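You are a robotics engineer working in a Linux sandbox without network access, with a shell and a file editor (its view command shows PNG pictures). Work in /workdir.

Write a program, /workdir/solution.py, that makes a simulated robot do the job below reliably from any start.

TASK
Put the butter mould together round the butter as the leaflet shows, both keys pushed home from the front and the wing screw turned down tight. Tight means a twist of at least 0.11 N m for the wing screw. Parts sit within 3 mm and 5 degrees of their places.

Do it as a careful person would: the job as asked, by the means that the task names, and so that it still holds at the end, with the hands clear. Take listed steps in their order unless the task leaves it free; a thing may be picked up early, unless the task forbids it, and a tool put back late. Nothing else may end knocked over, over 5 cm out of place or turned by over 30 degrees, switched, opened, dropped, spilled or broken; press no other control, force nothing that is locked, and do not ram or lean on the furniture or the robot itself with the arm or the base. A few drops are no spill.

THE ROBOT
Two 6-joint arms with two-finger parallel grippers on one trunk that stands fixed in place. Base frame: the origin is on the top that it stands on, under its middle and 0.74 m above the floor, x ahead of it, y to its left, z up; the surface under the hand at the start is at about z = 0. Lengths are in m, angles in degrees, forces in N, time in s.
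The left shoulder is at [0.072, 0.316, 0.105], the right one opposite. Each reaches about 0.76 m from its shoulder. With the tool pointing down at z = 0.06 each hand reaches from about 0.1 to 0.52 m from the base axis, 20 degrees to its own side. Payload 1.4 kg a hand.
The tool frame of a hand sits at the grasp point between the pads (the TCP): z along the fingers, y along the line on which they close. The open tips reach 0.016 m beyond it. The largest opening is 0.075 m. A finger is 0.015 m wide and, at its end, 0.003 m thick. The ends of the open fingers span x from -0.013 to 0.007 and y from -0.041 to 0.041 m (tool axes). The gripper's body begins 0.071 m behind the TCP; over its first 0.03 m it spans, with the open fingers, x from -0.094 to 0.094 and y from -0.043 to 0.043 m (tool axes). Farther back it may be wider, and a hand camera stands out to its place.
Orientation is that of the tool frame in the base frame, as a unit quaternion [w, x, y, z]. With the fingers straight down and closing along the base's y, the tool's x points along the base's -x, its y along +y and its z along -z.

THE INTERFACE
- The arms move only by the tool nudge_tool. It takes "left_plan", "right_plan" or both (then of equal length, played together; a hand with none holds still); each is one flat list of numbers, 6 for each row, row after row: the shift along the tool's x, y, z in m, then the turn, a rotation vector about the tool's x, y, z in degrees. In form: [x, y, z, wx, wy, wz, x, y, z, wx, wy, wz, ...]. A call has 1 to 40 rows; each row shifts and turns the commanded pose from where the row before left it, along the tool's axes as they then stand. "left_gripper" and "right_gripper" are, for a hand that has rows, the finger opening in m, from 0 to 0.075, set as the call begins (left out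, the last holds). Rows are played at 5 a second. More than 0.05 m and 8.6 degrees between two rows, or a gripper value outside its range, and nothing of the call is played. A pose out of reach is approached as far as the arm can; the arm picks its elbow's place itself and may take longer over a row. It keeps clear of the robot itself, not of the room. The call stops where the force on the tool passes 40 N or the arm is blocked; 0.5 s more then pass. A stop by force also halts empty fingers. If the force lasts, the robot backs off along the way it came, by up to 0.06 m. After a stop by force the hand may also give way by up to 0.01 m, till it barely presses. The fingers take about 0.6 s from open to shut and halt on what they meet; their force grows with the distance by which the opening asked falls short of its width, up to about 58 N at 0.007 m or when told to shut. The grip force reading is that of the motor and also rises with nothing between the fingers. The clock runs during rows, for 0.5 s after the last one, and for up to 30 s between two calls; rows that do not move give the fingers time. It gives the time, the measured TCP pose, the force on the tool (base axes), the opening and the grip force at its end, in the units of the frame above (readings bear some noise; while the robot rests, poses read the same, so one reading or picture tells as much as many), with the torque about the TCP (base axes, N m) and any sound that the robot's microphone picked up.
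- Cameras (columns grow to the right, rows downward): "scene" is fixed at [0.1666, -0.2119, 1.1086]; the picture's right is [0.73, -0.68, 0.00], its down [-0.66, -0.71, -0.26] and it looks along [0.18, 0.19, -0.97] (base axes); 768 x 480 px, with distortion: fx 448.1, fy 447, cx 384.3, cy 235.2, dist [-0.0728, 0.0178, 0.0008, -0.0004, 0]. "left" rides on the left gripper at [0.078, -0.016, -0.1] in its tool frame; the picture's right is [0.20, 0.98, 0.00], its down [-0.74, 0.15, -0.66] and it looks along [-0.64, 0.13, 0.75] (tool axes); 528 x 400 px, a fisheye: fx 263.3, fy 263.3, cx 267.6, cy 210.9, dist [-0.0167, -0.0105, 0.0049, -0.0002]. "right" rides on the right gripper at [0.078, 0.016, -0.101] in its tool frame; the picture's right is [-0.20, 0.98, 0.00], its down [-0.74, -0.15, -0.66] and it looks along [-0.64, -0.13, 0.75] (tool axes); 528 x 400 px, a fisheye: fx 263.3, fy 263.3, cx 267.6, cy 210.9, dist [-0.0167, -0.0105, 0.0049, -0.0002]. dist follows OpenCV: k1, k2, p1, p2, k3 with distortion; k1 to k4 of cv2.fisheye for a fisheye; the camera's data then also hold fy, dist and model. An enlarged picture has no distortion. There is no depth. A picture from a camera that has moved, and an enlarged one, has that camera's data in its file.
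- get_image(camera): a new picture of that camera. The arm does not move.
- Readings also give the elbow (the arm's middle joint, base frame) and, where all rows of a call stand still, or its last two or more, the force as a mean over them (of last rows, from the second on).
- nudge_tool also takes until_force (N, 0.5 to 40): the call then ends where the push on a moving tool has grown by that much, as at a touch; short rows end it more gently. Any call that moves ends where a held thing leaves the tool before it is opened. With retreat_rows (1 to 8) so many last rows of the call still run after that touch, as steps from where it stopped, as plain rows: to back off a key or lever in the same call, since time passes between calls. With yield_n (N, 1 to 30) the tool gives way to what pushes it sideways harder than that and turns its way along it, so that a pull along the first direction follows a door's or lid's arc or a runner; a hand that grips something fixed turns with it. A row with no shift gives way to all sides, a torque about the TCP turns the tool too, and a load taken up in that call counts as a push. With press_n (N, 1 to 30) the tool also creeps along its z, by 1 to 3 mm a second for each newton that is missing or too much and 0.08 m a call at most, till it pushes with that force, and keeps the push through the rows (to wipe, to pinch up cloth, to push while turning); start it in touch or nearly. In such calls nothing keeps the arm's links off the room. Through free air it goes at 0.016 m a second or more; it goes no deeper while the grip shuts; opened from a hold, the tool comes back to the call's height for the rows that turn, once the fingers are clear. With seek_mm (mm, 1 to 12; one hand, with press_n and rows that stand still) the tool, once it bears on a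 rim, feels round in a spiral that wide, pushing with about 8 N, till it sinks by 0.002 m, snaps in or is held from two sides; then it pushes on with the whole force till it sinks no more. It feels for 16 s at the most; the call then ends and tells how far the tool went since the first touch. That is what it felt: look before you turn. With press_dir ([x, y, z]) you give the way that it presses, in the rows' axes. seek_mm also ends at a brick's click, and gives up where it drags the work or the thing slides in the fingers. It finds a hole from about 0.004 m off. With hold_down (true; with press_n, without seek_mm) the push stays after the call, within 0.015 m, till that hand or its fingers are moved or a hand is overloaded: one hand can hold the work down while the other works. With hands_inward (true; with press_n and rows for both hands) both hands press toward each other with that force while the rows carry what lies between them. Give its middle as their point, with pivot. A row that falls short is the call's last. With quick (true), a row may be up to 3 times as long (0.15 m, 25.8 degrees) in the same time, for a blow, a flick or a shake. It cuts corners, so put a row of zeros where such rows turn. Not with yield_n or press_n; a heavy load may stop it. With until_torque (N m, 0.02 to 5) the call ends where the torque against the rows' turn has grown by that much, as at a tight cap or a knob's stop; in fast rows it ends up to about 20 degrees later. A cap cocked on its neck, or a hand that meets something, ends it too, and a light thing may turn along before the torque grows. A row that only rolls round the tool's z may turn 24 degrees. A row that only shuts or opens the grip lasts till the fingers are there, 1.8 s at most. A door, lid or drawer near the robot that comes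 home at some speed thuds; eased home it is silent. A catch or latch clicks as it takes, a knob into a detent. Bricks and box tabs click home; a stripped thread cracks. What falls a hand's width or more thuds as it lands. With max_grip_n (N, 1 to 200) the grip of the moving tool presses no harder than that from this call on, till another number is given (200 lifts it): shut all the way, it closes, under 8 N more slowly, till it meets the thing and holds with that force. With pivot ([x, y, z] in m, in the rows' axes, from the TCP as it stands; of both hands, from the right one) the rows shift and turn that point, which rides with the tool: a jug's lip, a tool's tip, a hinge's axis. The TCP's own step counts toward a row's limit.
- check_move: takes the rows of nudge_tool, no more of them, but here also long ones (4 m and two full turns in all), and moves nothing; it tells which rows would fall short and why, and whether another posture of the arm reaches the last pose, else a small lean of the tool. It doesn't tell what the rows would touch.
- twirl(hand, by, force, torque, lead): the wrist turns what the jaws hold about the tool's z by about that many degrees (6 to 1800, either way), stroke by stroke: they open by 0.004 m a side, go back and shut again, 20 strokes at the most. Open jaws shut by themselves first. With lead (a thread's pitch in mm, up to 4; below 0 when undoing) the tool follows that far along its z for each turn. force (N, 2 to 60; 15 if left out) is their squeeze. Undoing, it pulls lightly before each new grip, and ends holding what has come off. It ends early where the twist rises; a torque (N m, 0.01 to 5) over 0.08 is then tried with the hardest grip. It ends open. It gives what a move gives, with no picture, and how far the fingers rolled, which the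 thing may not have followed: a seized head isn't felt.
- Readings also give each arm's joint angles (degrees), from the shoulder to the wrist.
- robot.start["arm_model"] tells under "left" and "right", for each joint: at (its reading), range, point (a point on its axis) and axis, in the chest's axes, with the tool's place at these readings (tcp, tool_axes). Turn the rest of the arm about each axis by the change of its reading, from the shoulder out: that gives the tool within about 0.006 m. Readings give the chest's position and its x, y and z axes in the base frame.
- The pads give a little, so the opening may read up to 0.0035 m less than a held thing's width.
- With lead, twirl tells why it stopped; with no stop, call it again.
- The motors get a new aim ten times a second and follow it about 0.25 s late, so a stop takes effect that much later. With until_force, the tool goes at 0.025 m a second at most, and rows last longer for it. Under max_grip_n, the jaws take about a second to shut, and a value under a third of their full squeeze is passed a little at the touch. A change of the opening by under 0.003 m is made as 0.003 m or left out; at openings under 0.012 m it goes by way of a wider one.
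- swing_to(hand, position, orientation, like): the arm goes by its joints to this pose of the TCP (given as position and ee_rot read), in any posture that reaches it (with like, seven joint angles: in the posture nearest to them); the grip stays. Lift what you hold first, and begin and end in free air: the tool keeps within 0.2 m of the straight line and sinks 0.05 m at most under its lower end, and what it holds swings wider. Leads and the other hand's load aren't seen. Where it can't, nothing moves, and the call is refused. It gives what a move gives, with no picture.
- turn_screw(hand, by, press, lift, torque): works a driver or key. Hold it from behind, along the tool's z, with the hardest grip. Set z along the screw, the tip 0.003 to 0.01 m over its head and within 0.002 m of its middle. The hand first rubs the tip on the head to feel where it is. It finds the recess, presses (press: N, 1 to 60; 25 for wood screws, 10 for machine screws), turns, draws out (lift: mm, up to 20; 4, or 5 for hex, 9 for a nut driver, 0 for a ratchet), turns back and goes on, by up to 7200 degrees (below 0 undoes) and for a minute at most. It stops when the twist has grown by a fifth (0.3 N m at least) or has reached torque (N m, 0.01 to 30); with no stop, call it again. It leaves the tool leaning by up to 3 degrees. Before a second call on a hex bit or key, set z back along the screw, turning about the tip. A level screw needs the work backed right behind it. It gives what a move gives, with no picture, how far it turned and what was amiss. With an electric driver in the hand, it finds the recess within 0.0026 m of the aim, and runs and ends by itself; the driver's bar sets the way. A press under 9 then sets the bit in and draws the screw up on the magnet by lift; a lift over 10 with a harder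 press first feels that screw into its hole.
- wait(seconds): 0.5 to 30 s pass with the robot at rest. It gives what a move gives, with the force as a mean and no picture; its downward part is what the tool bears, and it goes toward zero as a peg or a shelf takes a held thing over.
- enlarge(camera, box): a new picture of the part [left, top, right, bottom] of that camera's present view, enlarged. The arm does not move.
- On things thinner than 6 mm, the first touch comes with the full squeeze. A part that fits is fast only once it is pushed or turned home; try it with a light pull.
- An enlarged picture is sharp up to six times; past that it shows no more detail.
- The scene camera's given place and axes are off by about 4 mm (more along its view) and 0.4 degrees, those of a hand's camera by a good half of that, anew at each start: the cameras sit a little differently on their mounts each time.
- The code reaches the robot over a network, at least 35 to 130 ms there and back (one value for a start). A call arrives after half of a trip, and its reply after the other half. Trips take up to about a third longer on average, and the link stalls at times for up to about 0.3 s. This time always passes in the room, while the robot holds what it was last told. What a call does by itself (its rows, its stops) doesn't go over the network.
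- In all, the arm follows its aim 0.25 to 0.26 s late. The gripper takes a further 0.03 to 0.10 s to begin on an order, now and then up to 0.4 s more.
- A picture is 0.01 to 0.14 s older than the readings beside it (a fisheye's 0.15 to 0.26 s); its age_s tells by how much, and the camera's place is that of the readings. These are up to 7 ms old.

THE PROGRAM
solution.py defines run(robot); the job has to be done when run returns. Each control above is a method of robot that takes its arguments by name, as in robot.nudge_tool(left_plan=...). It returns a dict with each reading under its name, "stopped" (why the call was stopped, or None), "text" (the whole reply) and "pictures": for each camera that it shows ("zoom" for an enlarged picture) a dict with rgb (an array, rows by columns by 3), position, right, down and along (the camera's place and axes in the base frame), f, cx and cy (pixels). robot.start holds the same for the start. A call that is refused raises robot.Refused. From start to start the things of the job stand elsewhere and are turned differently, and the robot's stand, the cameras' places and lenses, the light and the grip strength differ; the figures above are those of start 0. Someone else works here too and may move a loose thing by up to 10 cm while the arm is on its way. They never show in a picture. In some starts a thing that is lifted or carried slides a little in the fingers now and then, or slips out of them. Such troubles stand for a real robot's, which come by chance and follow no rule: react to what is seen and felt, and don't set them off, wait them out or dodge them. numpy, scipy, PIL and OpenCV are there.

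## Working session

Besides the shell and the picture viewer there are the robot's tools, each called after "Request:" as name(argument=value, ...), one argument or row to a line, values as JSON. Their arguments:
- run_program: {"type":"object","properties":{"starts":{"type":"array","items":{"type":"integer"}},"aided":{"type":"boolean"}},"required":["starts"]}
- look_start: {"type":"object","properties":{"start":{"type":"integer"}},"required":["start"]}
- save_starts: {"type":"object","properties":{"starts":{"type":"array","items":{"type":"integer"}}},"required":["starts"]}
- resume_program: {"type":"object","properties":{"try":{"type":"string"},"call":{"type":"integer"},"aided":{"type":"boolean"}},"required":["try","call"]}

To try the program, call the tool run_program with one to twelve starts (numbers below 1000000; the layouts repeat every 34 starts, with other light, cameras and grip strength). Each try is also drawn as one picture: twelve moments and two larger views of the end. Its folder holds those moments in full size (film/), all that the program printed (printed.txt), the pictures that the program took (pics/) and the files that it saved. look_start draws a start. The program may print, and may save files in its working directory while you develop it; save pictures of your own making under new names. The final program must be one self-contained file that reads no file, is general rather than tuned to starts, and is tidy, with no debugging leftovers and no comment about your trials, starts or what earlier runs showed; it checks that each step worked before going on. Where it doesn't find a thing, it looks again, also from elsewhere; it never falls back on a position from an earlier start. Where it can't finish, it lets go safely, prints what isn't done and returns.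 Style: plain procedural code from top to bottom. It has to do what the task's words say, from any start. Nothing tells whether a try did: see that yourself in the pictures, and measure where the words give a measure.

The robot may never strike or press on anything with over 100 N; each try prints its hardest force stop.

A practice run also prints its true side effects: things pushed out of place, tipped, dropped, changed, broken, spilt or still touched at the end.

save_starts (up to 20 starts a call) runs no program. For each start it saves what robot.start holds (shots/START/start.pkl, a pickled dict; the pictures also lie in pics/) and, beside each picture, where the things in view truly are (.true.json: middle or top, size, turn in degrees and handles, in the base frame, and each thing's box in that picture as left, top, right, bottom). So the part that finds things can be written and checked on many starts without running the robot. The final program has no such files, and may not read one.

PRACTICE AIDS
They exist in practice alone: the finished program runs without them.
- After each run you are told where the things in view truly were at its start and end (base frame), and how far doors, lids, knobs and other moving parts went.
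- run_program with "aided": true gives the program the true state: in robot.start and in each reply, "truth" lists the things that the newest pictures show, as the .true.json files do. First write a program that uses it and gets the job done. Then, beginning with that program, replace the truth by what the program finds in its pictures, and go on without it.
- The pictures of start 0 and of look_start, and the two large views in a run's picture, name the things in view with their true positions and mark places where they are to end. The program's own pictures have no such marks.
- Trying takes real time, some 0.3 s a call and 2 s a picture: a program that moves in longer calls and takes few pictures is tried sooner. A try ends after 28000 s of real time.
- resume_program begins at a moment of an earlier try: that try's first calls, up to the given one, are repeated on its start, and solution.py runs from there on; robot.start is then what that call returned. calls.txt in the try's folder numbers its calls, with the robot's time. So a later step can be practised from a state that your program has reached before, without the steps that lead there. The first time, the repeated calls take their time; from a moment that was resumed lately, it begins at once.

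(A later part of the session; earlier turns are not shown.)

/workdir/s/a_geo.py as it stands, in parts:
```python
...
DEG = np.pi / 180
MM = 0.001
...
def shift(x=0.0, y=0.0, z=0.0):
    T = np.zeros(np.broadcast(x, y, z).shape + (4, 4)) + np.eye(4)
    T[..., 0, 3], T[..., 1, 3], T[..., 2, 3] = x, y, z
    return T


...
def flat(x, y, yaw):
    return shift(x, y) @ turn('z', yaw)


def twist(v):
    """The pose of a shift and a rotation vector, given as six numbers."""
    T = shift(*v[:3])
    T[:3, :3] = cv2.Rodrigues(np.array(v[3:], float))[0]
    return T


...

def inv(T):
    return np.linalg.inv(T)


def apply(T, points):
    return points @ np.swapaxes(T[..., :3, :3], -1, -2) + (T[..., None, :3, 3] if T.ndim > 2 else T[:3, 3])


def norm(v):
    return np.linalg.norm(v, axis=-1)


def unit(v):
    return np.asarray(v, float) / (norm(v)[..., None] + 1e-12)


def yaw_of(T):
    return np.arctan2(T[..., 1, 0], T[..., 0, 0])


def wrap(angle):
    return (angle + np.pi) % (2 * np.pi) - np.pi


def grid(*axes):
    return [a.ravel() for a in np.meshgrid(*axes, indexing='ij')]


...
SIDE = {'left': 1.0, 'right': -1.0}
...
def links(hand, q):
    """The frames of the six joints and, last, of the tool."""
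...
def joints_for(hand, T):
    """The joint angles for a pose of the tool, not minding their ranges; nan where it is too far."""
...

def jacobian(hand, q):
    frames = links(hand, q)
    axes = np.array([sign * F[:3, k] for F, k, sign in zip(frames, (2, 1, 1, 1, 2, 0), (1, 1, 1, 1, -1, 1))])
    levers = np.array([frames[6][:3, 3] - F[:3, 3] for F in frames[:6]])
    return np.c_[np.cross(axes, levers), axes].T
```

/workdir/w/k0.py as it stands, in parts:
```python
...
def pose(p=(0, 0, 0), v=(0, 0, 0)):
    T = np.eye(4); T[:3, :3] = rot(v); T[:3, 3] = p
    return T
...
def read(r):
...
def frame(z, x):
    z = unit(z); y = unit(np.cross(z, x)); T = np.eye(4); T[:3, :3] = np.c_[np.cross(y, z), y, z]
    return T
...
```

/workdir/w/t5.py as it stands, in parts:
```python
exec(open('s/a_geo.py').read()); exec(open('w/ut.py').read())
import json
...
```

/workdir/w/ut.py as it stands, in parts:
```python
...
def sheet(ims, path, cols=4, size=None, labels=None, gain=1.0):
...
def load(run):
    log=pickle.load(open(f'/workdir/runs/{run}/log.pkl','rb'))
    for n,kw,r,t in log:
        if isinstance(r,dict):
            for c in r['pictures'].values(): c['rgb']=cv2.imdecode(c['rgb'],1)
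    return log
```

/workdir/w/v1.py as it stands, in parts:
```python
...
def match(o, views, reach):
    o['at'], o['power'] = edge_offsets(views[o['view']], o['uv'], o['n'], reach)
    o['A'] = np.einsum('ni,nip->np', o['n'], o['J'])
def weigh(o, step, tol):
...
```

```bash
cd /workdir && python - <<'EOF'
s=open('s/a_geo.py').read()
a=s.index('def twist(v):'); b=s.index('def inv(T):')
s=s[:a]+'''def skew(v):
    return np.array([[0, -v[2], v[1]], [v[2], 0, -v[0]], [-v[1], v[0], 0]])


def screw_motion(twist):
    """The pose that a twist (three shifts, three turns) leads to."""
    angle, W = max(norm(twist[3:]), 1e-6), skew(twist[3:])
    a, b, c = np.sin(angle) / angle, (1 - np.cos(angle)) / angle**2, (angle - np.sin(angle)) / angle**3
    T = shift(*(np.eye(3) + b * W + c * W @ W) @ twist[:3])
    T[:3, :3] += a * W + b * W @ W
    return T


def step_of(T):
    """The shift and the rotation vector of a pose."""
    return np.r_[T[:3, 3], Rotation.from_matrix(T[:3, :3]).as_rotvec()]


'''+s[b:]
a=s.index('def jacobian')
s=s[:a]+'''def joint_twists(hand, q):
    """The twist of each joint in the base frame, as columns."""
    frames = links(hand, q)[:6]
    axes = np.array([sign * F[:3, k] for F, k, sign in zip(frames, (2, 1, 1, 1, 2, 0), (1, 1, 1, 1, -1, 1))])
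    return np.c_[np.cross([F[:3, 3] for F in frames], axes), axes].T
'''
open('s/a_geo.py','w').write(s)
EOF
cat > s/b_shapes.py <<'EOF'


# ---------------------------------------------------------------- the things' shapes, made of prisms (sizes in mm)

PRISM_AXES = {'z': np.eye(3), 'y': np.array([[1, 0, 0], [0, 0, -1], [0, 1, 0.0]]), 'x': np.array([[0, 0, 1], [1, 0, 0], [0, 1, 0.0]])}


def rect(width, height, radius=0.0, at=(0, 0)):
    points = []
    for quarter, (i, j) in enumerate(((1, 1), (-1, 1), (-1, -1), (1, -1))):
        for a in (quarter + (np.linspace(0, 1, 5) if radius else np.zeros(1))) * np.pi / 2:
            points.append((i * (width / 2 - radius) + radius * np.cos(a), j * (height / 2 - radius) + radius * np.sin(a)))
    return np.add(points, at)


def disc(radius, at=(0, 0), corners=24):
    a = np.arange(corners) * 2 * np.pi / corners
    return radius * np.c_[np.cos(a), np.sin(a)] + at


def mirrored(half):
    return np.vstack([half, np.array(half)[::-1] * (-1, 1)])


def prism(outline, low, high, axis='z', holes=(), bevel=0.0):
    loops = [np.array(outline) * MM] + [np.array(hole)[::-1] * MM for hole in holes]
    a, R = np.vstack(loops), PRISM_AXES[axis]
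    corners = np.vstack([np.c_[loops[0], np.full(len(loops[0]), z * MM)] for z in (low, high)]) @ R.T
    return dict(R=R, loops=loops, a=a, b=np.vstack([np.roll(loop, -1, 0) for loop in loops]), bevel=bevel * MM,
                low=np.append(a.min(0), low * MM), high=np.append(a.max(0), high * MM), corners=corners)


def in_outline(pr, xy):
    a, b, y = pr['a'], pr['b'], xy[:, 1:2]
    crossing = a[:, 0] + (y - a[:, 1]) * (b[:, 0] - a[:, 0]) / (b[:, 1] - a[:, 1] + 1e-15)
    return (((a[:, 1] > y) != (b[:, 1] > y)) & (xy[:, :1] < crossing)).sum(1) % 2 == 1


def inside(prisms, points):
    hit = np.zeros(len(points), bool)
    for pr in prisms:
        local = points @ pr['R']
        i = np.flatnonzero(np.all((local > pr['low']) & (local < pr['high']), 1) & ~hit)
        hit[i] = in_outline(pr, local[i, :2])
    return hit


def hidden(prisms, points, eye):
    """Whether the prisms block the sight from each point to the eye."""
    hit = np.zeros(len(points), bool)
    for pr in prisms:
        local, ray = points @ pr['R'], (eye - points) @ pr['R'] + 1e-12
        t0, t1 = (pr['low'] - local) / ray, (pr['high'] - local) / ray
        near, far = np.maximum(np.minimum(t0, t1).max(1), 0), np.minimum(np.maximum(t0, t1).min(1), 1)
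        i = np.flatnonzero((near < far) & ~hit)
        if len(i):
            p, v = local[i, :2] + ray[i, :2] * near[i, None], ray[i, :2] * (far - near)[i, None]
            e, w = pr['b'] - pr['a'], pr['a'] - p[:, None]
            det = v[:, :1] * e[:, 1] - v[:, 1:] * e[:, 0] + 1e-18
            s, u = (w[..., 0] * e[:, 1] - w[..., 1] * e[:, 0]) / det, (w[..., 0] * v[:, 1:] - w[..., 1] * v[:, :1]) / det
            hit[i] = ((s > 0) & (s < 1) & (u >= 0) & (u <= 1)).any(1) | in_outline(pr, p + v / 2)
    return hit


def edge_samples(prisms, spacing):
    """Points along the body's edges, with their direction and the normals of the two faces that meet there."""
    rows, up = [], np.array([0, 0, 1.0])
    for pr in prisms:
        low, high = up * pr['low'][2], up * pr['high'][2]
        for k, loop in enumerate(pr['loops']):
            corners = np.c_[loop, np.zeros(len(loop))]
            normals = unit(np.cross(np.roll(corners, -1, 0) - corners, up))
            bevel = 0 if k else pr['bevel']
            for a, b, n, before in zip(corners, np.roll(corners, -1, 0), normals, np.roll(normals, 1, 0)):
                for p, q, n1, n2, r in ((a + low, b + low, n, -up, bevel), (a + high, b + high, n, up, bevel),
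                                        (a + low, a + high, before, n, bevel * (np.cross(before, n)[2] > 0))):
                    count = max(1, int(norm(q - p) / spacing))
                    along = p + (q - p) * (np.arange(count)[:, None] + 0.5) / count
                    rest = np.r_[pr['R'] @ unit(q - p), pr['R'] @ n1, pr['R'] @ n2, r, n1 @ n2 > 0.86]
                    rows.append(np.c_[along @ pr['R'].T, np.tile(rest, (count, 1))])
    E = np.vstack(rows)
    round_edge = [E[:, 6:9] * np.cos(a) + np.cross(E[:, 3:6], E[:, 6:9]) * np.sin(a) for a in (np.arange(16) + 0.5) * np.pi / 8]
    solid = np.array([inside(prisms, E[:, :3] + 0.3 * MM * r) for r in round_edge])
    filled, outward = solid.sum(0), unit(-sum(r * s[:, None] for r, s in zip(round_edge, solid)))
    keep = (filled < 15) & ((filled != 8) | (E[:, 13] > 0))
    E, filled = E[keep], filled[keep]
    return dict(points=E[:, :3], along=E[:, 3:6], n1=E[:, 6:9], n2=E[:, 9:12], bevel=E[:, 12] * (filled <= 8), smooth=E[:, 13] > 0, outward=outward[keep])


def shape(colour, prisms, spacing=1.5 * MM):
    corners = np.vstack([pr['corners'] for pr in prisms])
    low, high = corners.min(0), corners.max(0)
    body = np.random.default_rng(0).uniform(low + MM, high - MM, (1500, 3))
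    return dict(edge_samples(prisms, spacing), colour=colour, prisms=prisms, corners=corners, low=low, high=high, body=body[inside(prisms, body)][:48])


def base_prisms():
    grooves = [rect(151.3, 11.16, at=(0, y)) for y in (-32.03, 32.03)]
    prisms = [prism(rect(250, 140, 8.3), 0, 23.3, bevel=3.3), prism(rect(250, 140, 8.3), 23.3, 31.9, holes=grooves)]
    for side in (-1, 1):
        tenon = mirrored([(10, 115.9), (10, 153.1), (7.8, 156.5)]) + (100 * side, 0)
        prisms += [prism(rect(23.9, 31.7, at=(100 * side, 0)), 31.9, 115.9, bevel=0.7),
                   prism(tenon, -6.95, 6.95, 'y', [rect(8.4, 11.5, at=(100 * side, 137.65))], 0.7),
                   prism(disc(3.9, (30 * side, 0), 16), 31.9, 37.5), prism(disc(2.4, (30 * side, 0), 16), 37.5, 39.4)]
    return prisms


def board_prism(kind, y=0.0, z=0.0):
    half = {'side': [(75, 0), (75, 64), (62.6, 64), (60.8, 60.8), (60.8, 35.5), (49.3, 35.5), (49.3, 60.8), (47.5, 64)],
            'end': [(24.6, 0), (26.4, 3.2), (26.4, 28.75), (37.7, 28.75), (37.7, 3.2), (39.5, 0), (52, 0), (52, 56)]}[kind]
    return prism(mirrored(half) + (0, z), -5 - y, 5 - y, 'y', bevel=0.55)


RACK_SLOTS = (('end', -81.4, 107.2), ('end', -41.4, 107.2), ('side', -1.3, 153.4), ('side', 38.7, 153.4))
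RACK = [prism(rect(180, 207, 6.1), 0, 5, bevel=1.5),
        prism(rect(180, 207, 6.1), 5, 18.9, holes=[rect(length, 12.65, at=(0, y)) for _, y, length in RACK_SLOTS], bevel=0.2)]
SHAPES = {
    'base': shape('wood', base_prisms()),
    'bar': shape('wood', [prism(rect(248, 54, 6.5), 0, 16, holes=[rect(21.25, 15.17, at=(x, 0)) for x in (-100, 100)] + [disc(8.6)], bevel=0.5)]),
    'side': shape('wood', [board_prism('side')]),
    'end': shape('wood', [board_prism('end')]),
    'key': shape('walnut', [prism(rect(14, 20, at=(0, -16.5)), 0, 18, bevel=2.4), prism(mirrored([(3.45, -6.5), (3.45, 18.5), (1.85, 26.5)]), 0, 9, bevel=0.5)], MM),
    'press': shape('wood', [prism(rect(98, 52), 0, 10.1, bevel=1), prism(disc(12.9), 10.1, 34, bevel=1)]),
    'pattern': shape('walnut', [prism(rect(98, 52), 0, 12, bevel=1)]),
    'butter': shape('butter', [prism(rect(95, 50), 0, 32, bevel=3.6)]),
    'screw': shape('walnut', [prism(rect(50, 24, 7.2, (0, 42)), -7, 7, 'y', bevel=1.6), prism(disc(13), 21.7, 30), prism(disc(7.6), 0, 21.7)], MM),
    'slab': shape('white', [prism(rect(130, 80), 0, 5, bevel=1)]),
    'rack': shape('wood', RACK),
    'full rack': shape('wood', RACK + [board_prism(kind, y, 5) for kind, y, _ in RACK_SLOTS]),
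    'leaflet': shape('white', [prism([(-96.5, 0), (96.5, 0), (96.5, 265)], -210, 210, 'x')], 5 * MM),
}


def gripper_prisms(gap):
    """The fingers and the gripper's body in the tool frame, a little large: they hide things from the hand's camera."""
    half = gap / MM / 2 - 1
    prisms = [prism(rect(110, 30, at=(-40, -75)), -46, 46, 'y')]
    for side in (-1, 1):
        wedge = np.array([(half, 18), (half, -70), (half + 27, -70), (half + 27, -48), (half + 9, 0), (half + 6, 18)]) * (side, 1)
        prisms += [prism(wedge[::side], -5, 9, 'x'),
                   prism([(7, 18), (-5, 18), (-16, 2), (-52, -35), (-96, -51), (-96, -70), (16, -70), (16, -50)], *sorted((side * half, side * (half + 7))), 'y')]
    return prisms
EOF
cat > s/c_vision.py <<'EOF'


# ---------------------------------------------------------------- pictures: lens, colours, edges

COLOURS = {  # log red/green, log green/blue and log brightness, each against the table's: mean and spread
    'table': ((0.0, 0.0, -0.1), (0.07, 0.07, 0.45)),
    'wood': ((0.42, 0.52, 0.25), (0.10, 0.11, 0.40)),
    'walnut': ((0.46, 0.38, -0.50), (0.12, 0.11, 0.30)),
    'butter': ((0.29, 0.70, 0.60), (0.07, 0.11, 0.25)),
    'white': ((0.20, 0.20, 0.55), (0.07, 0.08, 0.25)),
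    'robot': ((0.19, 0.17, -0.75), (0.07, 0.07, 0.35)),
}


def lens(view, X):
    """The pixels of points in the camera's frame."""
    if view.get('model') == 'fisheye':
        r = np.hypot(X[..., 0], X[..., 1]) + 1e-9
        angle = np.minimum(np.arctan2(r, X[..., 2]), 1.4)
        scale = angle * np.polyval(np.r_[view['dist'][::-1], 1], angle * angle) / r
        x, y = scale * X[..., 0], scale * X[..., 1]
    else:
        z = np.maximum(X[..., 2], MM)
        x, y = X[..., 0] / z, X[..., 1] / z
        if 'dist' in view:
            k1, k2, p1, p2, k3 = view['dist']
            r2 = np.minimum(x * x + y * y, 2.0)
            scale = 1 + r2 * (k1 + r2 * (k2 + r2 * k3))
            x, y = x * scale + 2 * p1 * x * y + p2 * (r2 + 2 * x * x), y * scale + p1 * (r2 + 2 * y * y) + 2 * p2 * x * y
    return np.stack([view['f'] * x + view['cx'] - 0.5, view.get('fy', view['f']) * y + view['cy'] - 0.5], -1)


def pixels(view, points):
    return lens(view, apply(inv(view['pose']), points))


def in_picture(view, uv, border=4):
    height, width = view['rgb'].shape[:2]
    ok = (uv[..., 0] > border) & (uv[..., 0] < width - 1 - border) & (uv[..., 1] > border) & (uv[..., 1] < height - 1 - border)
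    return ok & (norm(uv - (view['cx'], view['cy'])) < 275 - border) if view.get('model') == 'fisheye' else ok


def lookup(image, uv):
    """The picture's values at these pixels, zero outside it."""
    u, v = (uv[..., 0] + 0.5).astype(int), (uv[..., 1] + 0.5).astype(int)
    height, width = image.shape[:2]
    return image[np.clip(v, 0, height - 1), np.clip(u, 0, width - 1)] * ((u >= 0) & (u < width) & (v >= 0) & (v < height))


def tone(view):
    if 'tone' not in view:
        view['tone'] = cv2.GaussianBlur(np.log(view['rgb'].astype(np.float32) + 14), (0, 0), 0.8)
    return view['tone']


def colours(view):
    """For each material, how likely each pixel shows it."""
    if 'colours' not in view:
        wide = tone(view.get('whole', view))[::3, ::3].reshape(-1, 3)
        bluish = wide[(wide[:, 2] - wide[:, 0] > 0.15) & (wide[:, 1] > 3.8)]
        red, green, blue = cv2.split(tone(view) - (np.median(bluish, 0) if len(bluish) > 300 else np.float32([4.4, 4.6, 4.8])))
        features = red - green, green - blue, green
        cost = np.array([sum(((f - m) / s)**2 for f, m, s in zip(features, *model)) for model in COLOURS.values()])
        likely = (1 + cost / 4)**-3.5
        view['colours'] = dict(zip(COLOURS, likely / likely.sum(0)))
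    return view['colours']


def edge_maps(view, blur):
    """For twelve directions, how near each pixel is to an edge across that direction."""
    if blur not in view:
        smooth = cv2.GaussianBlur(tone(view), (0, 0), 1.0)
        gx, gy = cv2.Sobel(smooth, cv2.CV_32F, 1, 0) / 4, cv2.Sobel(smooth, cv2.CV_32F, 0, 1) / 4
        xx, xy, yy = (cv2.transform(g, np.ones((1, 3))) for g in (gx * gx, gx * gy, gy * gy))
        power, angle = (xx + yy) / (xx + yy + 0.06**2), np.arctan2(2 * xy, xx - yy)
        reach = cv2.getStructuringElement(cv2.MORPH_ELLIPSE, (blur, blur))
        maps = [cv2.dilate(np.uint8(255 * power * np.exp(4 * np.cos(angle - k * np.pi / 6) - 4)), reach) for k in range(12)]
        view[blur] = np.array([cv2.GaussianBlur(m, (0, 0), 0.5 + blur / 3) for m in maps])
    return view[blur]


def edge_support(view, uv, normals, blur):
    maps = edge_maps(view, blur)
    k = np.round(np.arctan2(normals[:, 1], normals[:, 0]) * 12 / np.pi).astype(int) % 12
    u, v = (uv[..., 0] + 0.5).astype(int), (uv[..., 1] + 0.5).astype(int)
    return maps[k, np.clip(v, 0, maps.shape[1] - 1), np.clip(u, 0, maps.shape[2] - 1)] / 255


def edges_across(view, uv, normals, reach):
    """The places and strengths of the four strongest edges along each normal."""
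    s = np.arange(-reach - 2, reach + 3, dtype=np.float32)
    profile = 0
    for aside in (-2, 0, 2):
        xy = np.float32(uv[:, None] + normals[:, None] * s[:, None] + aside * (normals[:, ::-1] * (1, -1))[:, None])
        profile = profile + cv2.remap(tone(view), xy[..., 0], xy[..., 1], cv2.INTER_LINEAR, borderMode=cv2.BORDER_REPLICATE) / 3
    slope = norm(profile[:, 2:] - profile[:, :-2])
    a, b, c = slope[:, :-2], slope[:, 1:-1], slope[:, 2:]
    peaks, places = np.where((b >= a) & (b > c), b, 0), s[2:-2] + 0.5 * (a - c) / np.minimum(a - 2 * b + c, -1e-6)
    best = np.argsort(-peaks, 1)[:, :4]
    return np.take_along_axis(places, best, 1), np.take_along_axis(peaks, best, 1)


# ---------------------------------------------------------------- fitting the shapes to pictures

def covers(view, scene):
    """All that can hide something in this picture, as prisms with their pose."""
    found = [(SHAPES[thing['kind']]['prisms'], thing['pose']) for thing in scene]
    return found + ([(view['gripper'], view['pose'] @ inv(view['mount']))] if 'gripper' in view else [])


def in_sight(view, points, scene):
    free = in_picture(view, pixels(view, points))
    for prisms, T in covers(view, scene):
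        if free.any():
            back = inv(T)
            free[free] = ~hidden(prisms, apply(back, points[free]), apply(back, view['pose'][:3, 3]))
    return free


def outline(view, thing, scene, spacing):
    """The thing's edges as the picture should show them: pixels, normals, and how a twist moves them."""
    body, T, C = SHAPES[thing['kind']], thing['pose'], view['pose']
    to_eye = apply(inv(T), C[:3, 3]) - body['points']
    rim = ((body['n1'] * to_eye).sum(1) > 0) != ((body['n2'] * to_eye).sum(1) > 0)
    middle, across = body['n1'] + body['n2'], np.cross(body['along'], to_eye)
    facing = unit(np.where(rim[:, None], across * np.sign((across * middle).sum(1))[:, None], middle))
    points = apply(T, body['points'] + body['bevel'][:, None] * (facing - middle / (1 + (body['n1'] * body['n2']).sum(1))[:, None]))
    uv = pixels(view, points)
    tangent = pixels(view, points + 1.5 * MM * body['along'] @ T[:3, :3].T) - uv
    spaced = np.diff(np.floor(np.cumsum(np.minimum(norm(tangent) / spacing, 1))), prepend=0) > 0
    i = np.flatnonzero(spaced & (rim | ~body['smooth']) & in_picture(view, uv))
    i = i[in_sight(view, apply(T, body['points'][i] + 0.2 * MM * body['outward'][i]), scene)]
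    points, uv = points[i], uv[i]
    slope = np.stack([pixels(view, points + 1e-5 * e) - uv for e in np.eye(3)], -1) / 1e-5
    return dict(view=view, thing=thing, uv=uv, normals=unit(tangent[i, ::-1] * (-1, 1)), scale=view['f'] / norm(points - C[:3, 3]),
                motion=np.concatenate([slope, np.cross(points[:, None], slope)], -1))


def freedom(T, shifts, turns):
    """Twists, as columns, for shifts (mm) along and turns (degrees) about the axes of T."""
    spread = np.r_[np.multiply(shifts, MM), np.multiply(turns, DEG)]
    R = T[:3, :3]
    return (np.block([[R, skew(T[:3, 3]) @ R], [np.zeros((3, 3)), R]]) * spread)[:, spread > 0]


def sliding(thing, shifts, turns):
    return freedom(shift(*thing['pose'][:3, 3]), (shifts, shifts, 0), (0, 0, turns))


def together(items, twists):
    return [(item, twists) for item in items]


def fit(views, fitted, scene, doubts, blurs=(), tolerances=(3, 1.5, 0.8, 0.5)):
    """Moves cameras and things till the edges of the fitted things match the pictures.

    Each doubt is a list of (view or thing, twists of one standard deviation), moved by the same unknowns. With blurs a
    random search comes first. Each fitted thing gets a 'match'; the unknowns are returned, doubt by doubt."""
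    ends = np.cumsum([doubt[0][1].shape[1] for doubt in doubts])
    items = {id(item): item for item in views + fitted + [item for doubt in doubts for item, _ in doubt]}
    moves = {key: np.zeros((6, ends[-1])) for key in items}
    for doubt, end in zip(doubts, ends):
        for item, twists in doubt:
            moves[id(item)][:, end - twists.shape[1]:end] += twists
    x = np.zeros(ends[-1])
    for tolerance in ([None] if blurs else []) + list(tolerances):
        terms = [outline(view, thing, scene, 5 if tolerance else 9) for view in views for thing in fitted]
        terms = [term for term in terms if len(term['uv']) > 3]
        for term in terms:
            term['slope'] = term['motion'] @ (moves[id(term['thing'])] - moves[id(term['view'])])
        step = refining_step(terms, x, tolerance) if tolerance or not terms else searching_step(terms, len(x), blurs)
        x += step
        for key, item in items.items():
            item['pose'] = screw_motion(moves[key] @ step) @ item['pose']
    for thing in fitted:
        weights = np.concatenate([term['weight'] for term in terms if term['thing'] is thing] + [np.zeros(5)])
        thing['match'], thing['edges'] = weights.mean(), len(weights) - 5
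    return np.split(x, ends[:-1])


def searching_step(terms, unknowns, blurs):
    rng = np.random.default_rng(0)
    slopes = np.concatenate([term['slope'].reshape(-1, unknowns) for term in terms])
    strength, directions = np.linalg.eigh(slopes.T @ slopes / len(slopes))
    tries = rng.normal(size=(900, unknowns)) * (np.arange(900) > 0)[:, None]
    for blur in blurs:
        score = sum(edge_support(t['view'], t['uv'] + np.moveaxis(t['slope'] @ tries.T, 2, 0), t['normals'], blur).sum(1) for t in terms)
        best = tries[np.argsort(0.004 * (tries**2).sum(1) - score / (len(slopes) / 2))[:30]]
        jitter = np.minimum(0.5, 0.25 * blur / np.sqrt(np.abs(strength) + 1e-9))
        tries = np.repeat(best, 30, 0) + (rng.normal(size=tries.shape) * jitter) @ directions.T
        tries[::30] = best
    return best[0]


def refining_step(terms, x, tolerance):
    for term in terms:
        term['places'], term['powers'] = edges_across(term['view'], term['uv'], term['normals'], int(3 * tolerance + 3))
        term['rate'] = np.einsum('ni,nip->np', term['normals'], term['slope'])
    step = np.zeros(len(x))
    for _ in range(6):
        H, g = np.eye(len(x)), -(x + step)
        for term in terms:
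            spread = np.hypot(tolerance, 0.15 * MM * term['scale'])
            misses = term['places'] - (term['rate'] @ step)[:, None]
            good = term['powers']**2 / (term['powers']**2 + 0.06**2) * np.exp(-0.5 * (misses / (1.5 * spread[:, None]))**2)
            term['weight'] = good.max(1)
            weighted = term['rate'].T * term['weight'] / (3 * spread)**2
            H, g = H + weighted @ term['rate'], g + weighted @ misses[np.arange(len(good)), good.argmax(1)]
        step = step + np.linalg.solve(H, g)
    return step
EOF
cat > w/dv.py <<'EOF'
# dev drawing helpers
def overlay(view, things, scene=None, scale=1, gain=1.2):
    im = cv2.resize(np.clip(view['rgb'] * gain, 0, 255).astype(np.uint8), None, fx=scale, fy=scale, interpolation=cv2.INTER_CUBIC)
    for t in things:
        o = outline(view, t, things if scene is None else scene, 3)
        for p in (o['uv'] + 0.5) * scale - 0.5:
            cv2.circle(im, (int(p[0] * 16), int(p[1] * 16)), 9, (0, 255, 0), -1, cv2.LINE_AA, 4)
    return im
PAL = np.array([(0, 0, 255), (255, 150, 0), (200, 0, 0), (255, 255, 0), (255, 255, 255), (0, 0, 0)])
def classes(view): return np.uint8(np.tensordot(np.array(list(colours(view).values())), PAL, (0, 0)))
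import json
NAMES = {'mould base': 'base', 'pattern block': 'pattern', 'block of butter': 'butter', 'pressing block': 'press', 'long side': 'side', 'end board': 'end', 'wooden key': 'key', 'bridge bar': 'bar', 'wing screw': 'screw', 'drying block': 'rack', 'butter slab': 'slab', 'leaflet': 'leaflet'}
def truth(i):
    T = {}
    for c in ('scene', 'left', 'right'):
        for t in json.load(open(f'/workdir/shots/{i % 34}/pics/000_{c}.true.json'))['things']:
            T[(t['name'], tuple(t['centre']))] = dict(kind=NAMES[t['name']], pose=shift(z=t['foot_top_z'][0]) @ flat(*t['centre'][:2], t['yaw'] * DEG), tilt=t['tilt'], centre=t['centre'])
    return list(T.values())
EOF
cat > w/t6.py <<'EOF'
import time; t0=time.time()
for f in ('s/a_geo','s/b_shapes','s/c_vision','w/ut','w/dv'): exec(open(f+'.py').read())
print(time.time()-t0)
def views_of(run):
    V=[]
    for n,kw,r,t in load(run):
        if 'left_position' in r: last=r
        if n=='start': continue
        for cam,c in r['pictures'].items():
            c['pose']=shift(*c['position']); c['pose'][:3,:3]=Rotation.from_matrix(np.c_[c['right'],c['down'],c['along']]).as_matrix(); c['camera']=cam
            if cam in SIDE:
                w,x,y,z=last[cam+'_ee_rot']; T=shift(*last[cam+'_position']); T[:3,:3]=Rotation.from_quat([x,y,z,w]).as_matrix()
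                c['q']=joints_for(cam,T); c['mount']=inv(T)@c['pose']; c['gripper']=gripper_prisms(last[cam+'_finger_gap'])
            V.append(c)
    return V
if __name__=='__main__':
    ims=[]
    for run in ('009_start4','009_start10','009_start23'):
        V=views_of(run); ims+=[classes(V[k]) for k in (0,2,7)]
    v=V[2]; im=v['rgb'].copy()
    for pr in v['gripper']:
        uv=lens(v,apply(inv(v['mount']),pr['corners'])); cv2.polylines(im,[cv2.convexHull(uv.astype(np.int32))],True,(0,255,0))
    ims[6]=im
    sheet(ims,'w/a.png',3,size=400)
EOF
python w/t6.py
```

```text
0.7904646396636963
```

View /workdir/w/a.png

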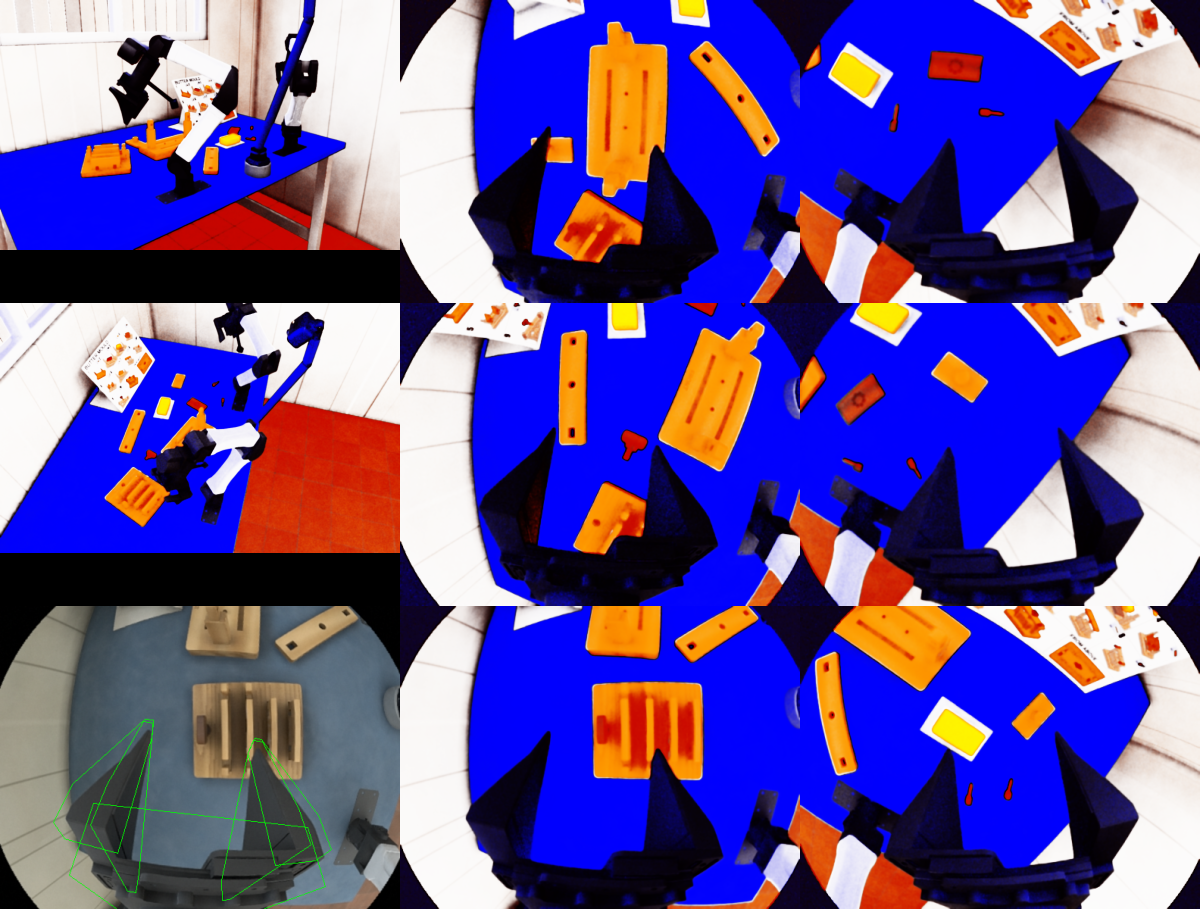

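```bash
cd /workdir && sed -i "s/prism(rect(110, 30, at=(-40, -75)), -46, 46, 'y')/prism(rect(104, 24, at=(-43, -78)), -46, 46, 'y')/" s/b_shapes.py && cat > w/t7.py <<'EOF'
__name__='x'
exec(open('w/t6.py').read())
ims=[]
for i in (10,12,2):
    c=pickle.load(open(f'shots/{i}/start.pkl','rb'))['pictures']['scene']; c['pose']=shift(*c['position']); c['pose'][:3,:3]=np.c_[c['right'],c['down'],c['along']]
    t=[t for t in truth(i) if t['kind']=='leaflet'][0]
    im=c['rgb'].copy()
    P=np.array([(x,y,z) for x in(-.21,.21) for y,z in ((-.0965,0),(.0965,0),(-.05,.265),(0,.265),(.05,.265),(.0965,.265))])
    uv=pixels(c,apply(t['pose'],P)); 
    for p in uv: cv2.circle(im,tuple(int(a) for a in p),2,(255,0,0),-1)
    lo=np.maximum(uv.min(0)-20,0).astype(int); hi=(uv.max(0)+20).astype(int); ims.append(im[lo[1]:hi[1],lo[0]:hi[0]])
sheet(ims,'w/a.png',3,size=330)
EOF
python w/t7.py
```

```text
0.4520740509033203
```

View /workdir/w/a.png

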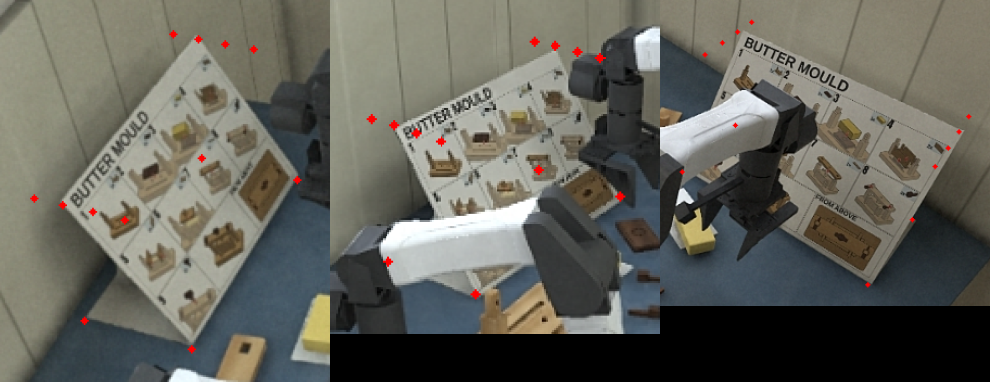

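```bash
cd /workdir && sed -i "s/prism(\[(-96.5, 0), (96.5, 0), (96.5, 265)\], -210, 210, 'x')/prism([(-96.5, 0), (-85, 0), (53, 263), (50, 265)], -210, 210, 'x')/" s/b_shapes.py && cat > s/d_find.py <<'EOF'


# ---------------------------------------------------------------- finding things on the table

TABLE_AREA = (0.04, 0.74, -0.68, 0.72)
UPRIGHT = np.eye(4)


def resting(kind, attitude):
    """The pose of a thing that lies on the table in this attitude, with its middle over the origin."""
    corners = apply(attitude, SHAPES[kind]['corners'])
    low, high = corners.min(0), corners.max(0)
    return shift(-(low[0] + high[0]) / 2, -(low[1] + high[1]) / 2, -low[2]) @ attitude


def middle_of(thing):
    body = SHAPES[thing['kind']]
    return apply(thing['pose'], (body['low'] + body['high']) / 2)


def unexplained(view, scene):
    """How much each pixel may show something new: not the robot, and none of the known things."""
    mask = np.ones(view['rgb'].shape[:2], np.float32)
    for thing in scene:
        for pr in SHAPES[thing['kind']]['prisms']:
            cv2.fillConvexPoly(mask, cv2.convexHull(np.int32(np.clip(pixels(view, apply(thing['pose'], pr['corners'])), -5000, 5000) + 0.5)), 0)
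    return mask * (1 - colours(view)['robot'])


def colour_evidence(kind, views, scene):
    """For each picture three maps: usable pixels, those of the thing's colour, and those of the ground round it."""
    own, maps = SHAPES[kind]['colour'], []
    for view in views:
        c, usable = colours(view), unexplained(view, scene)
        like = c[own] + {'wood': 0.6 * c['walnut'], 'walnut': 0.4 * c['wood'], 'butter': 0.2 * c['wood'], 'white': 0.3 * c['wood']}[own]
        maps.append((usable, usable * like, usable * (c['table'] + c['white'] * (own != 'white'))))
    return maps


def colour_score(views, maps, poses, body, ring):
    """How well the colours speak for a thing at each of these poses; a picture that shows otherwise counts against it."""
    score = np.zeros(len(poses))
    for view, (usable, own, ground) in zip(views, maps):
        near = np.flatnonzero(in_picture(view, pixels(view, poses[:, :3, 3]), -20))
        uv = lens(view, np.float32(apply(inv(view['pose']) @ poses[near], np.vstack([body, ring]))))
        on, round_it = uv[:, :len(body)], uv[:, len(body):]
        a, b = lookup(usable, on).mean(1), lookup(usable, round_it).mean(1)
        score[near] += np.minimum(a, b) * (2 * lookup(own, on).mean(1) * lookup(ground, round_it).mean(1) / (a * b + 0.01) - 0.5)
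    return score


def candidates(kind, views, scene, attitude, near, count):
    """The places and turns at which the colours speak most for the thing."""
    rest, maps = resting(kind, attitude), colour_evidence(kind, views, scene)
    corners, body = apply(rest, SHAPES[kind]['corners']), apply(rest, SHAPES[kind]['body'][:30])
    half = corners.max(0)[:2]
    pitch = np.clip(half.min() / 3.5, 4 * MM, 20 * MM)
    ring = np.c_[np.vstack([rect(*(2 * half + 2.5 * pitch)) * (u, v) for u, v in ((1, 1), (1, 0.35), (0.65, 1), (0.2, 1))]), np.zeros(16)]
    x, y = grid(np.arange(*TABLE_AREA[:2], pitch), np.arange(*TABLE_AREA[2:], pitch))
    places = np.c_[x, y, np.full(len(x), body[:, 2].mean())]
    if near is not None:
        places = places[norm(places[:, :2] - near[:2]) < 0.2]
    seen = [[lookup(m, pixels(view, places)) for m in three[:2]] for view, three in zip(views, maps)]
    usable, own = np.sum(seen, 0)
    places = places[np.argsort(0.5 * usable - own)[:min(400, np.sum(own > 0.25 * usable + 0.1))]]
    yaws = np.linspace(-np.pi, np.pi, int(np.clip(5 * half.max() / pitch, 20, 48)), endpoint=False)
    i, yaw = grid(np.arange(len(places)), yaws)
    poses = flat(places[i, 0], places[i, 1], yaw)
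    score, found = colour_score(views, maps, poses, body, ring), []
    while len(found) < count and len(score) and score.max() > 0:
        k = score.argmax()
        found.append(dict(kind=kind, pose=poses[k] @ rest, colour=score[k], pitch=pitch, turn=yaws[1] - yaws[0]))
        score[(norm(poses[:, :2, 3] - poses[k, :2, 3]) < 1.5 * half.min() + pitch) & (np.abs(wrap(yaw - yaw[k])) < 0.6)] = 0
    return found


def clearest(views, thing, scene, count):
    """The pictures that show most of the thing."""
    sizes = np.array([len(outline(view, thing, scene + [thing], 9)['uv']) for view in views])
    return [views[k] for k in np.argsort(-sizes)[:count] if sizes[k] > 5]


def find(kind, views, scene, attitudes=(UPRIGHT,), near=None, count=4):
    """The thing of this kind that fits the pictures best, beside those of the scene; None if there is none."""
    found = [thing for attitude in attitudes for thing in candidates(kind, views, scene, attitude, near, count)]
    best, top = None, max([thing['colour'] for thing in found], default=0)
    for thing in found:
        chosen = clearest(views, thing, scene, 3) if thing['colour'] > 0.55 * top else []
        if chosen:
            doubt = sliding(thing, thing['pitch'] / MM, 0.7 * thing['turn'] / DEG)
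            fit(chosen, [thing], scene + [thing], [[(thing, doubt)]], (9, 5, 3), (2, 1.2))
            thing['score'] = thing['match'] + 0.25 * thing['colour'] / top
            if thing['match'] > 0.3 and (best is None or thing['score'] > best['score']):
                best = thing
    return best
EOF
cat > w/t8.py <<'EOF'
__name__='x'
exec(open('w/t6.py').read()); exec(open('s/d_find.py').read())
import sys
np.set_printoptions(precision=2, suppress=True, linewidth=200)
def err(t,tr):
    k={'full rack':'rack'}.get(t['kind'],t['kind'])
    c=[u for u in tr if u['kind']==k]; 
    if not c: return '?'
    u=min(c,key=lambda u:norm(middle_of(t)[:2]-u['centre'][:2])); d=norm(middle_of(t)[:2]-u['centre'][:2])*1e3
    a=wrap(yaw_of(t['pose'])-yaw_of(u['pose']))/DEG
    if k not in('key','rack','leaflet'): a=(a+90)%180-90
    return ('!!' if d>25 or abs(a)>10 else '')+f"{d:.0f}/{a:.0f}/{t['match']:.2f}/{t['colour']:.1f}"
if sys.argv[1]=='scene':
  for i in range(24):
    c=pickle.load(open(f'shots/{i}/start.pkl','rb'))['pictures']['scene']; c['pose']=shift(*c['position']); c['pose'][:3,:3]=Rotation.from_matrix(np.c_[c['right'],c['down'],c['along']]).as_matrix()
    tr=truth(i); scene=[]; o=[]; t0=time.time()
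    for kind in ('base','full rack','bar','butter','pattern','press'):
        t=find(kind,[c],scene)
        if t: scene.append(t)
        o.append(kind[:4]+' '+(err(t,tr) if t else '-'))
    print(i,' | '.join(o),round(time.time()-t0,1))
EOF
python w/t8.py scene
```

```text
0.5267391204833984
0 base 13/-0/0.87/1.1 | full 12/-1/0.84/0.8 | bar 14/0/0.89/0.9 | butt 12/1/0.74/0.8 | patt !!512/53/0.53/0.4 | pres 14/-2/0.82/1.1 0.7
1 base !!260/61/0.48/0.7 | full !!3/179/0.73/0.4 | bar 3/0/0.72/0.5 | butt 6/1/0.78/0.5 | patt !!415/10/0.59/0.4 | pres 0/-0/0.77/0.9 0.6
2 base 7/-0/0.73/0.6 | full 8/-0/0.80/0.8 | bar 8/-1/0.79/0.9 | butt 9/-2/0.73/0.5 | patt 6/-0/0.87/1.1 | pres !!498/-19/0.66/0.5 0.6
3 base !!256/37/0.48/0.7 | full !!833/-159/0.63/0.3 | bar 2/0/0.89/0.9 | butt 3/2/0.78/0.9 | patt 5/-1/0.81/1.1 | pres 6/5/0.70/0.9 0.6
4 base !!273/-81/0.51/0.6 | full !!901/74/0.58/0.4 | bar !!494/11/0.58/0.7 | butt !!50/-5/0.74/0.4 | patt !!66/2/0.57/0.8 | pres !!423/-49/0.55/0.8 0.6
5 base !!230/89/0.48/0.7 | full !!318/-27/0.47/0.8 | bar 9/0/0.76/0.6 | butt 7/-8/0.70/0.6 | patt 7/-1/0.83/1.2 | pres 9/-1/0.81/0.9 0.6
6 base 13/-1/0.88/1.1 | full 12/-1/0.87/0.9 | bar 12/-0/0.91/0.9 | butt 14/1/0.71/0.9 | patt 11/0/0.84/1.2 | pres 12/1/0.81/1.2 0.5
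7 base !!314/87/0.48/0.5 | full !!387/-139/0.46/0.6 | bar !!542/27/0.60/0.5 | butt 19/7/0.41/0.4 | patt !!19/-47/0.53/0.5 | pres 3/3/0.80/1.1 0.6
8 base 9/0/0.65/0.6 | full 10/-0/0.80/0.8 | bar 16/-0/0.65/0.6 | butt 12/1/0.80/0.9 | patt 10/1/0.82/1.1 | pres 9/-2/0.78/1.1 0.6
9 base !!299/72/0.44/0.7 | full !!542/41/0.50/0.2 | bar 5/-1/0.65/0.6 | butt !!8/24/0.53/0.4 | patt 5/1/0.83/1.2 | pres 4/2/0.76/1.1 0.6
10 base !!312/63/0.55/0.7 | full !!382/-49/0.44/0.7 | bar !!388/65/0.62/0.6 | butt 14/3/0.74/0.7 | patt 10/0/0.74/0.8 | pres 12/-1/0.77/1.0 0.6
11 base 13/-1/0.88/0.9 | full 14/-0/0.86/0.7 | bar 11/-1/0.90/0.9 | butt !!13/68/0.48/0.4 | patt 9/-1/0.86/0.7 | pres 16/-5/0.78/0.7 0.6
12 base 9/2/0.65/0.7 | full !!9/179/0.70/0.7 | bar !!76/-1/0.66/0.5 | butt - | patt 10/-4/0.74/1.0 | pres 8/2/0.77/0.7 0.5
13 base 6/1/0.92/1.0 | full 7/1/0.86/1.1 | bar 3/0/0.87/1.0 | butt 6/0/0.87/0.6 | patt !!366/52/0.62/0.7 | pres 5/0/0.85/1.2 0.6
14 base !!300/-45/0.54/0.6 | full !!266/-59/0.55/0.5 | bar !!337/-53/0.49/0.5 | butt - | patt !!357/43/0.61/0.6 | pres 15/-3/0.77/0.8 0.5
15 base 9/1/0.75/0.6 | full !!29/-90/0.58/0.7 | bar !!736/-70/0.56/0.4 | butt !!20/29/0.53/0.4 | patt 14/0/0.84/1.0 | pres !!493/-1/0.60/0.6 0.5
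16 base !!298/-86/0.49/0.6 | full !!826/26/0.58/0.4 | bar 11/-0/0.65/0.6 | butt !!35/-0/0.57/0.7 | patt 16/-1/0.63/0.9 | pres 11/2/0.75/1.1 0.6
17 base 2/-0/0.88/1.1 | full 2/-0/0.88/0.9 | bar 2/-0/0.80/0.7 | butt 5/1/0.83/0.6 | patt 2/0/0.87/0.9 | pres 4/2/0.79/0.9 0.6
18 base 7/-0/0.73/0.7 | full !!781/-101/0.50/0.3 | bar 6/1/0.80/0.7 | butt 6/-0/0.85/0.6 | patt 5/1/0.86/1.1 | pres 6/1/0.82/1.1 0.6
19 base !!254/-32/0.63/0.5 | full !!764/29/0.56/0.4 | bar 5/0/0.57/0.5 | butt 9/-7/0.68/0.4 | patt 7/5/0.70/1.0 | pres 8/5/0.71/0.7 0.5
20 base !!225/-5/0.51/0.6 | full !!778/44/0.58/0.3 | bar !!135/-62/0.47/0.4 | butt 16/-1/0.76/0.6 | patt !!504/5/0.64/0.5 | pres 17/-1/0.76/0.9 0.6
21 base 14/-1/0.90/0.8 | full 19/-1/0.87/1.1 | bar 17/0/0.90/0.6 | butt - | patt 17/-1/0.84/0.7 | pres !!296/-28/0.58/0.7 0.5
22 base 6/0/0.89/0.9 | full 4/0/0.77/0.9 | bar 4/1/0.76/0.9 | butt !!31/-74/0.54/0.3 | patt 5/-1/0.84/1.0 | pres 8/-1/0.78/0.9 0.5
23 base !!218/70/0.47/0.7 | full !!2/177/0.67/0.4 | bar !!497/55/0.67/0.5 | butt 3/-1/0.77/0.8 | patt !!1041/23/0.40/0.7 | pres 2/-1/0.79/1.2 0.5
```

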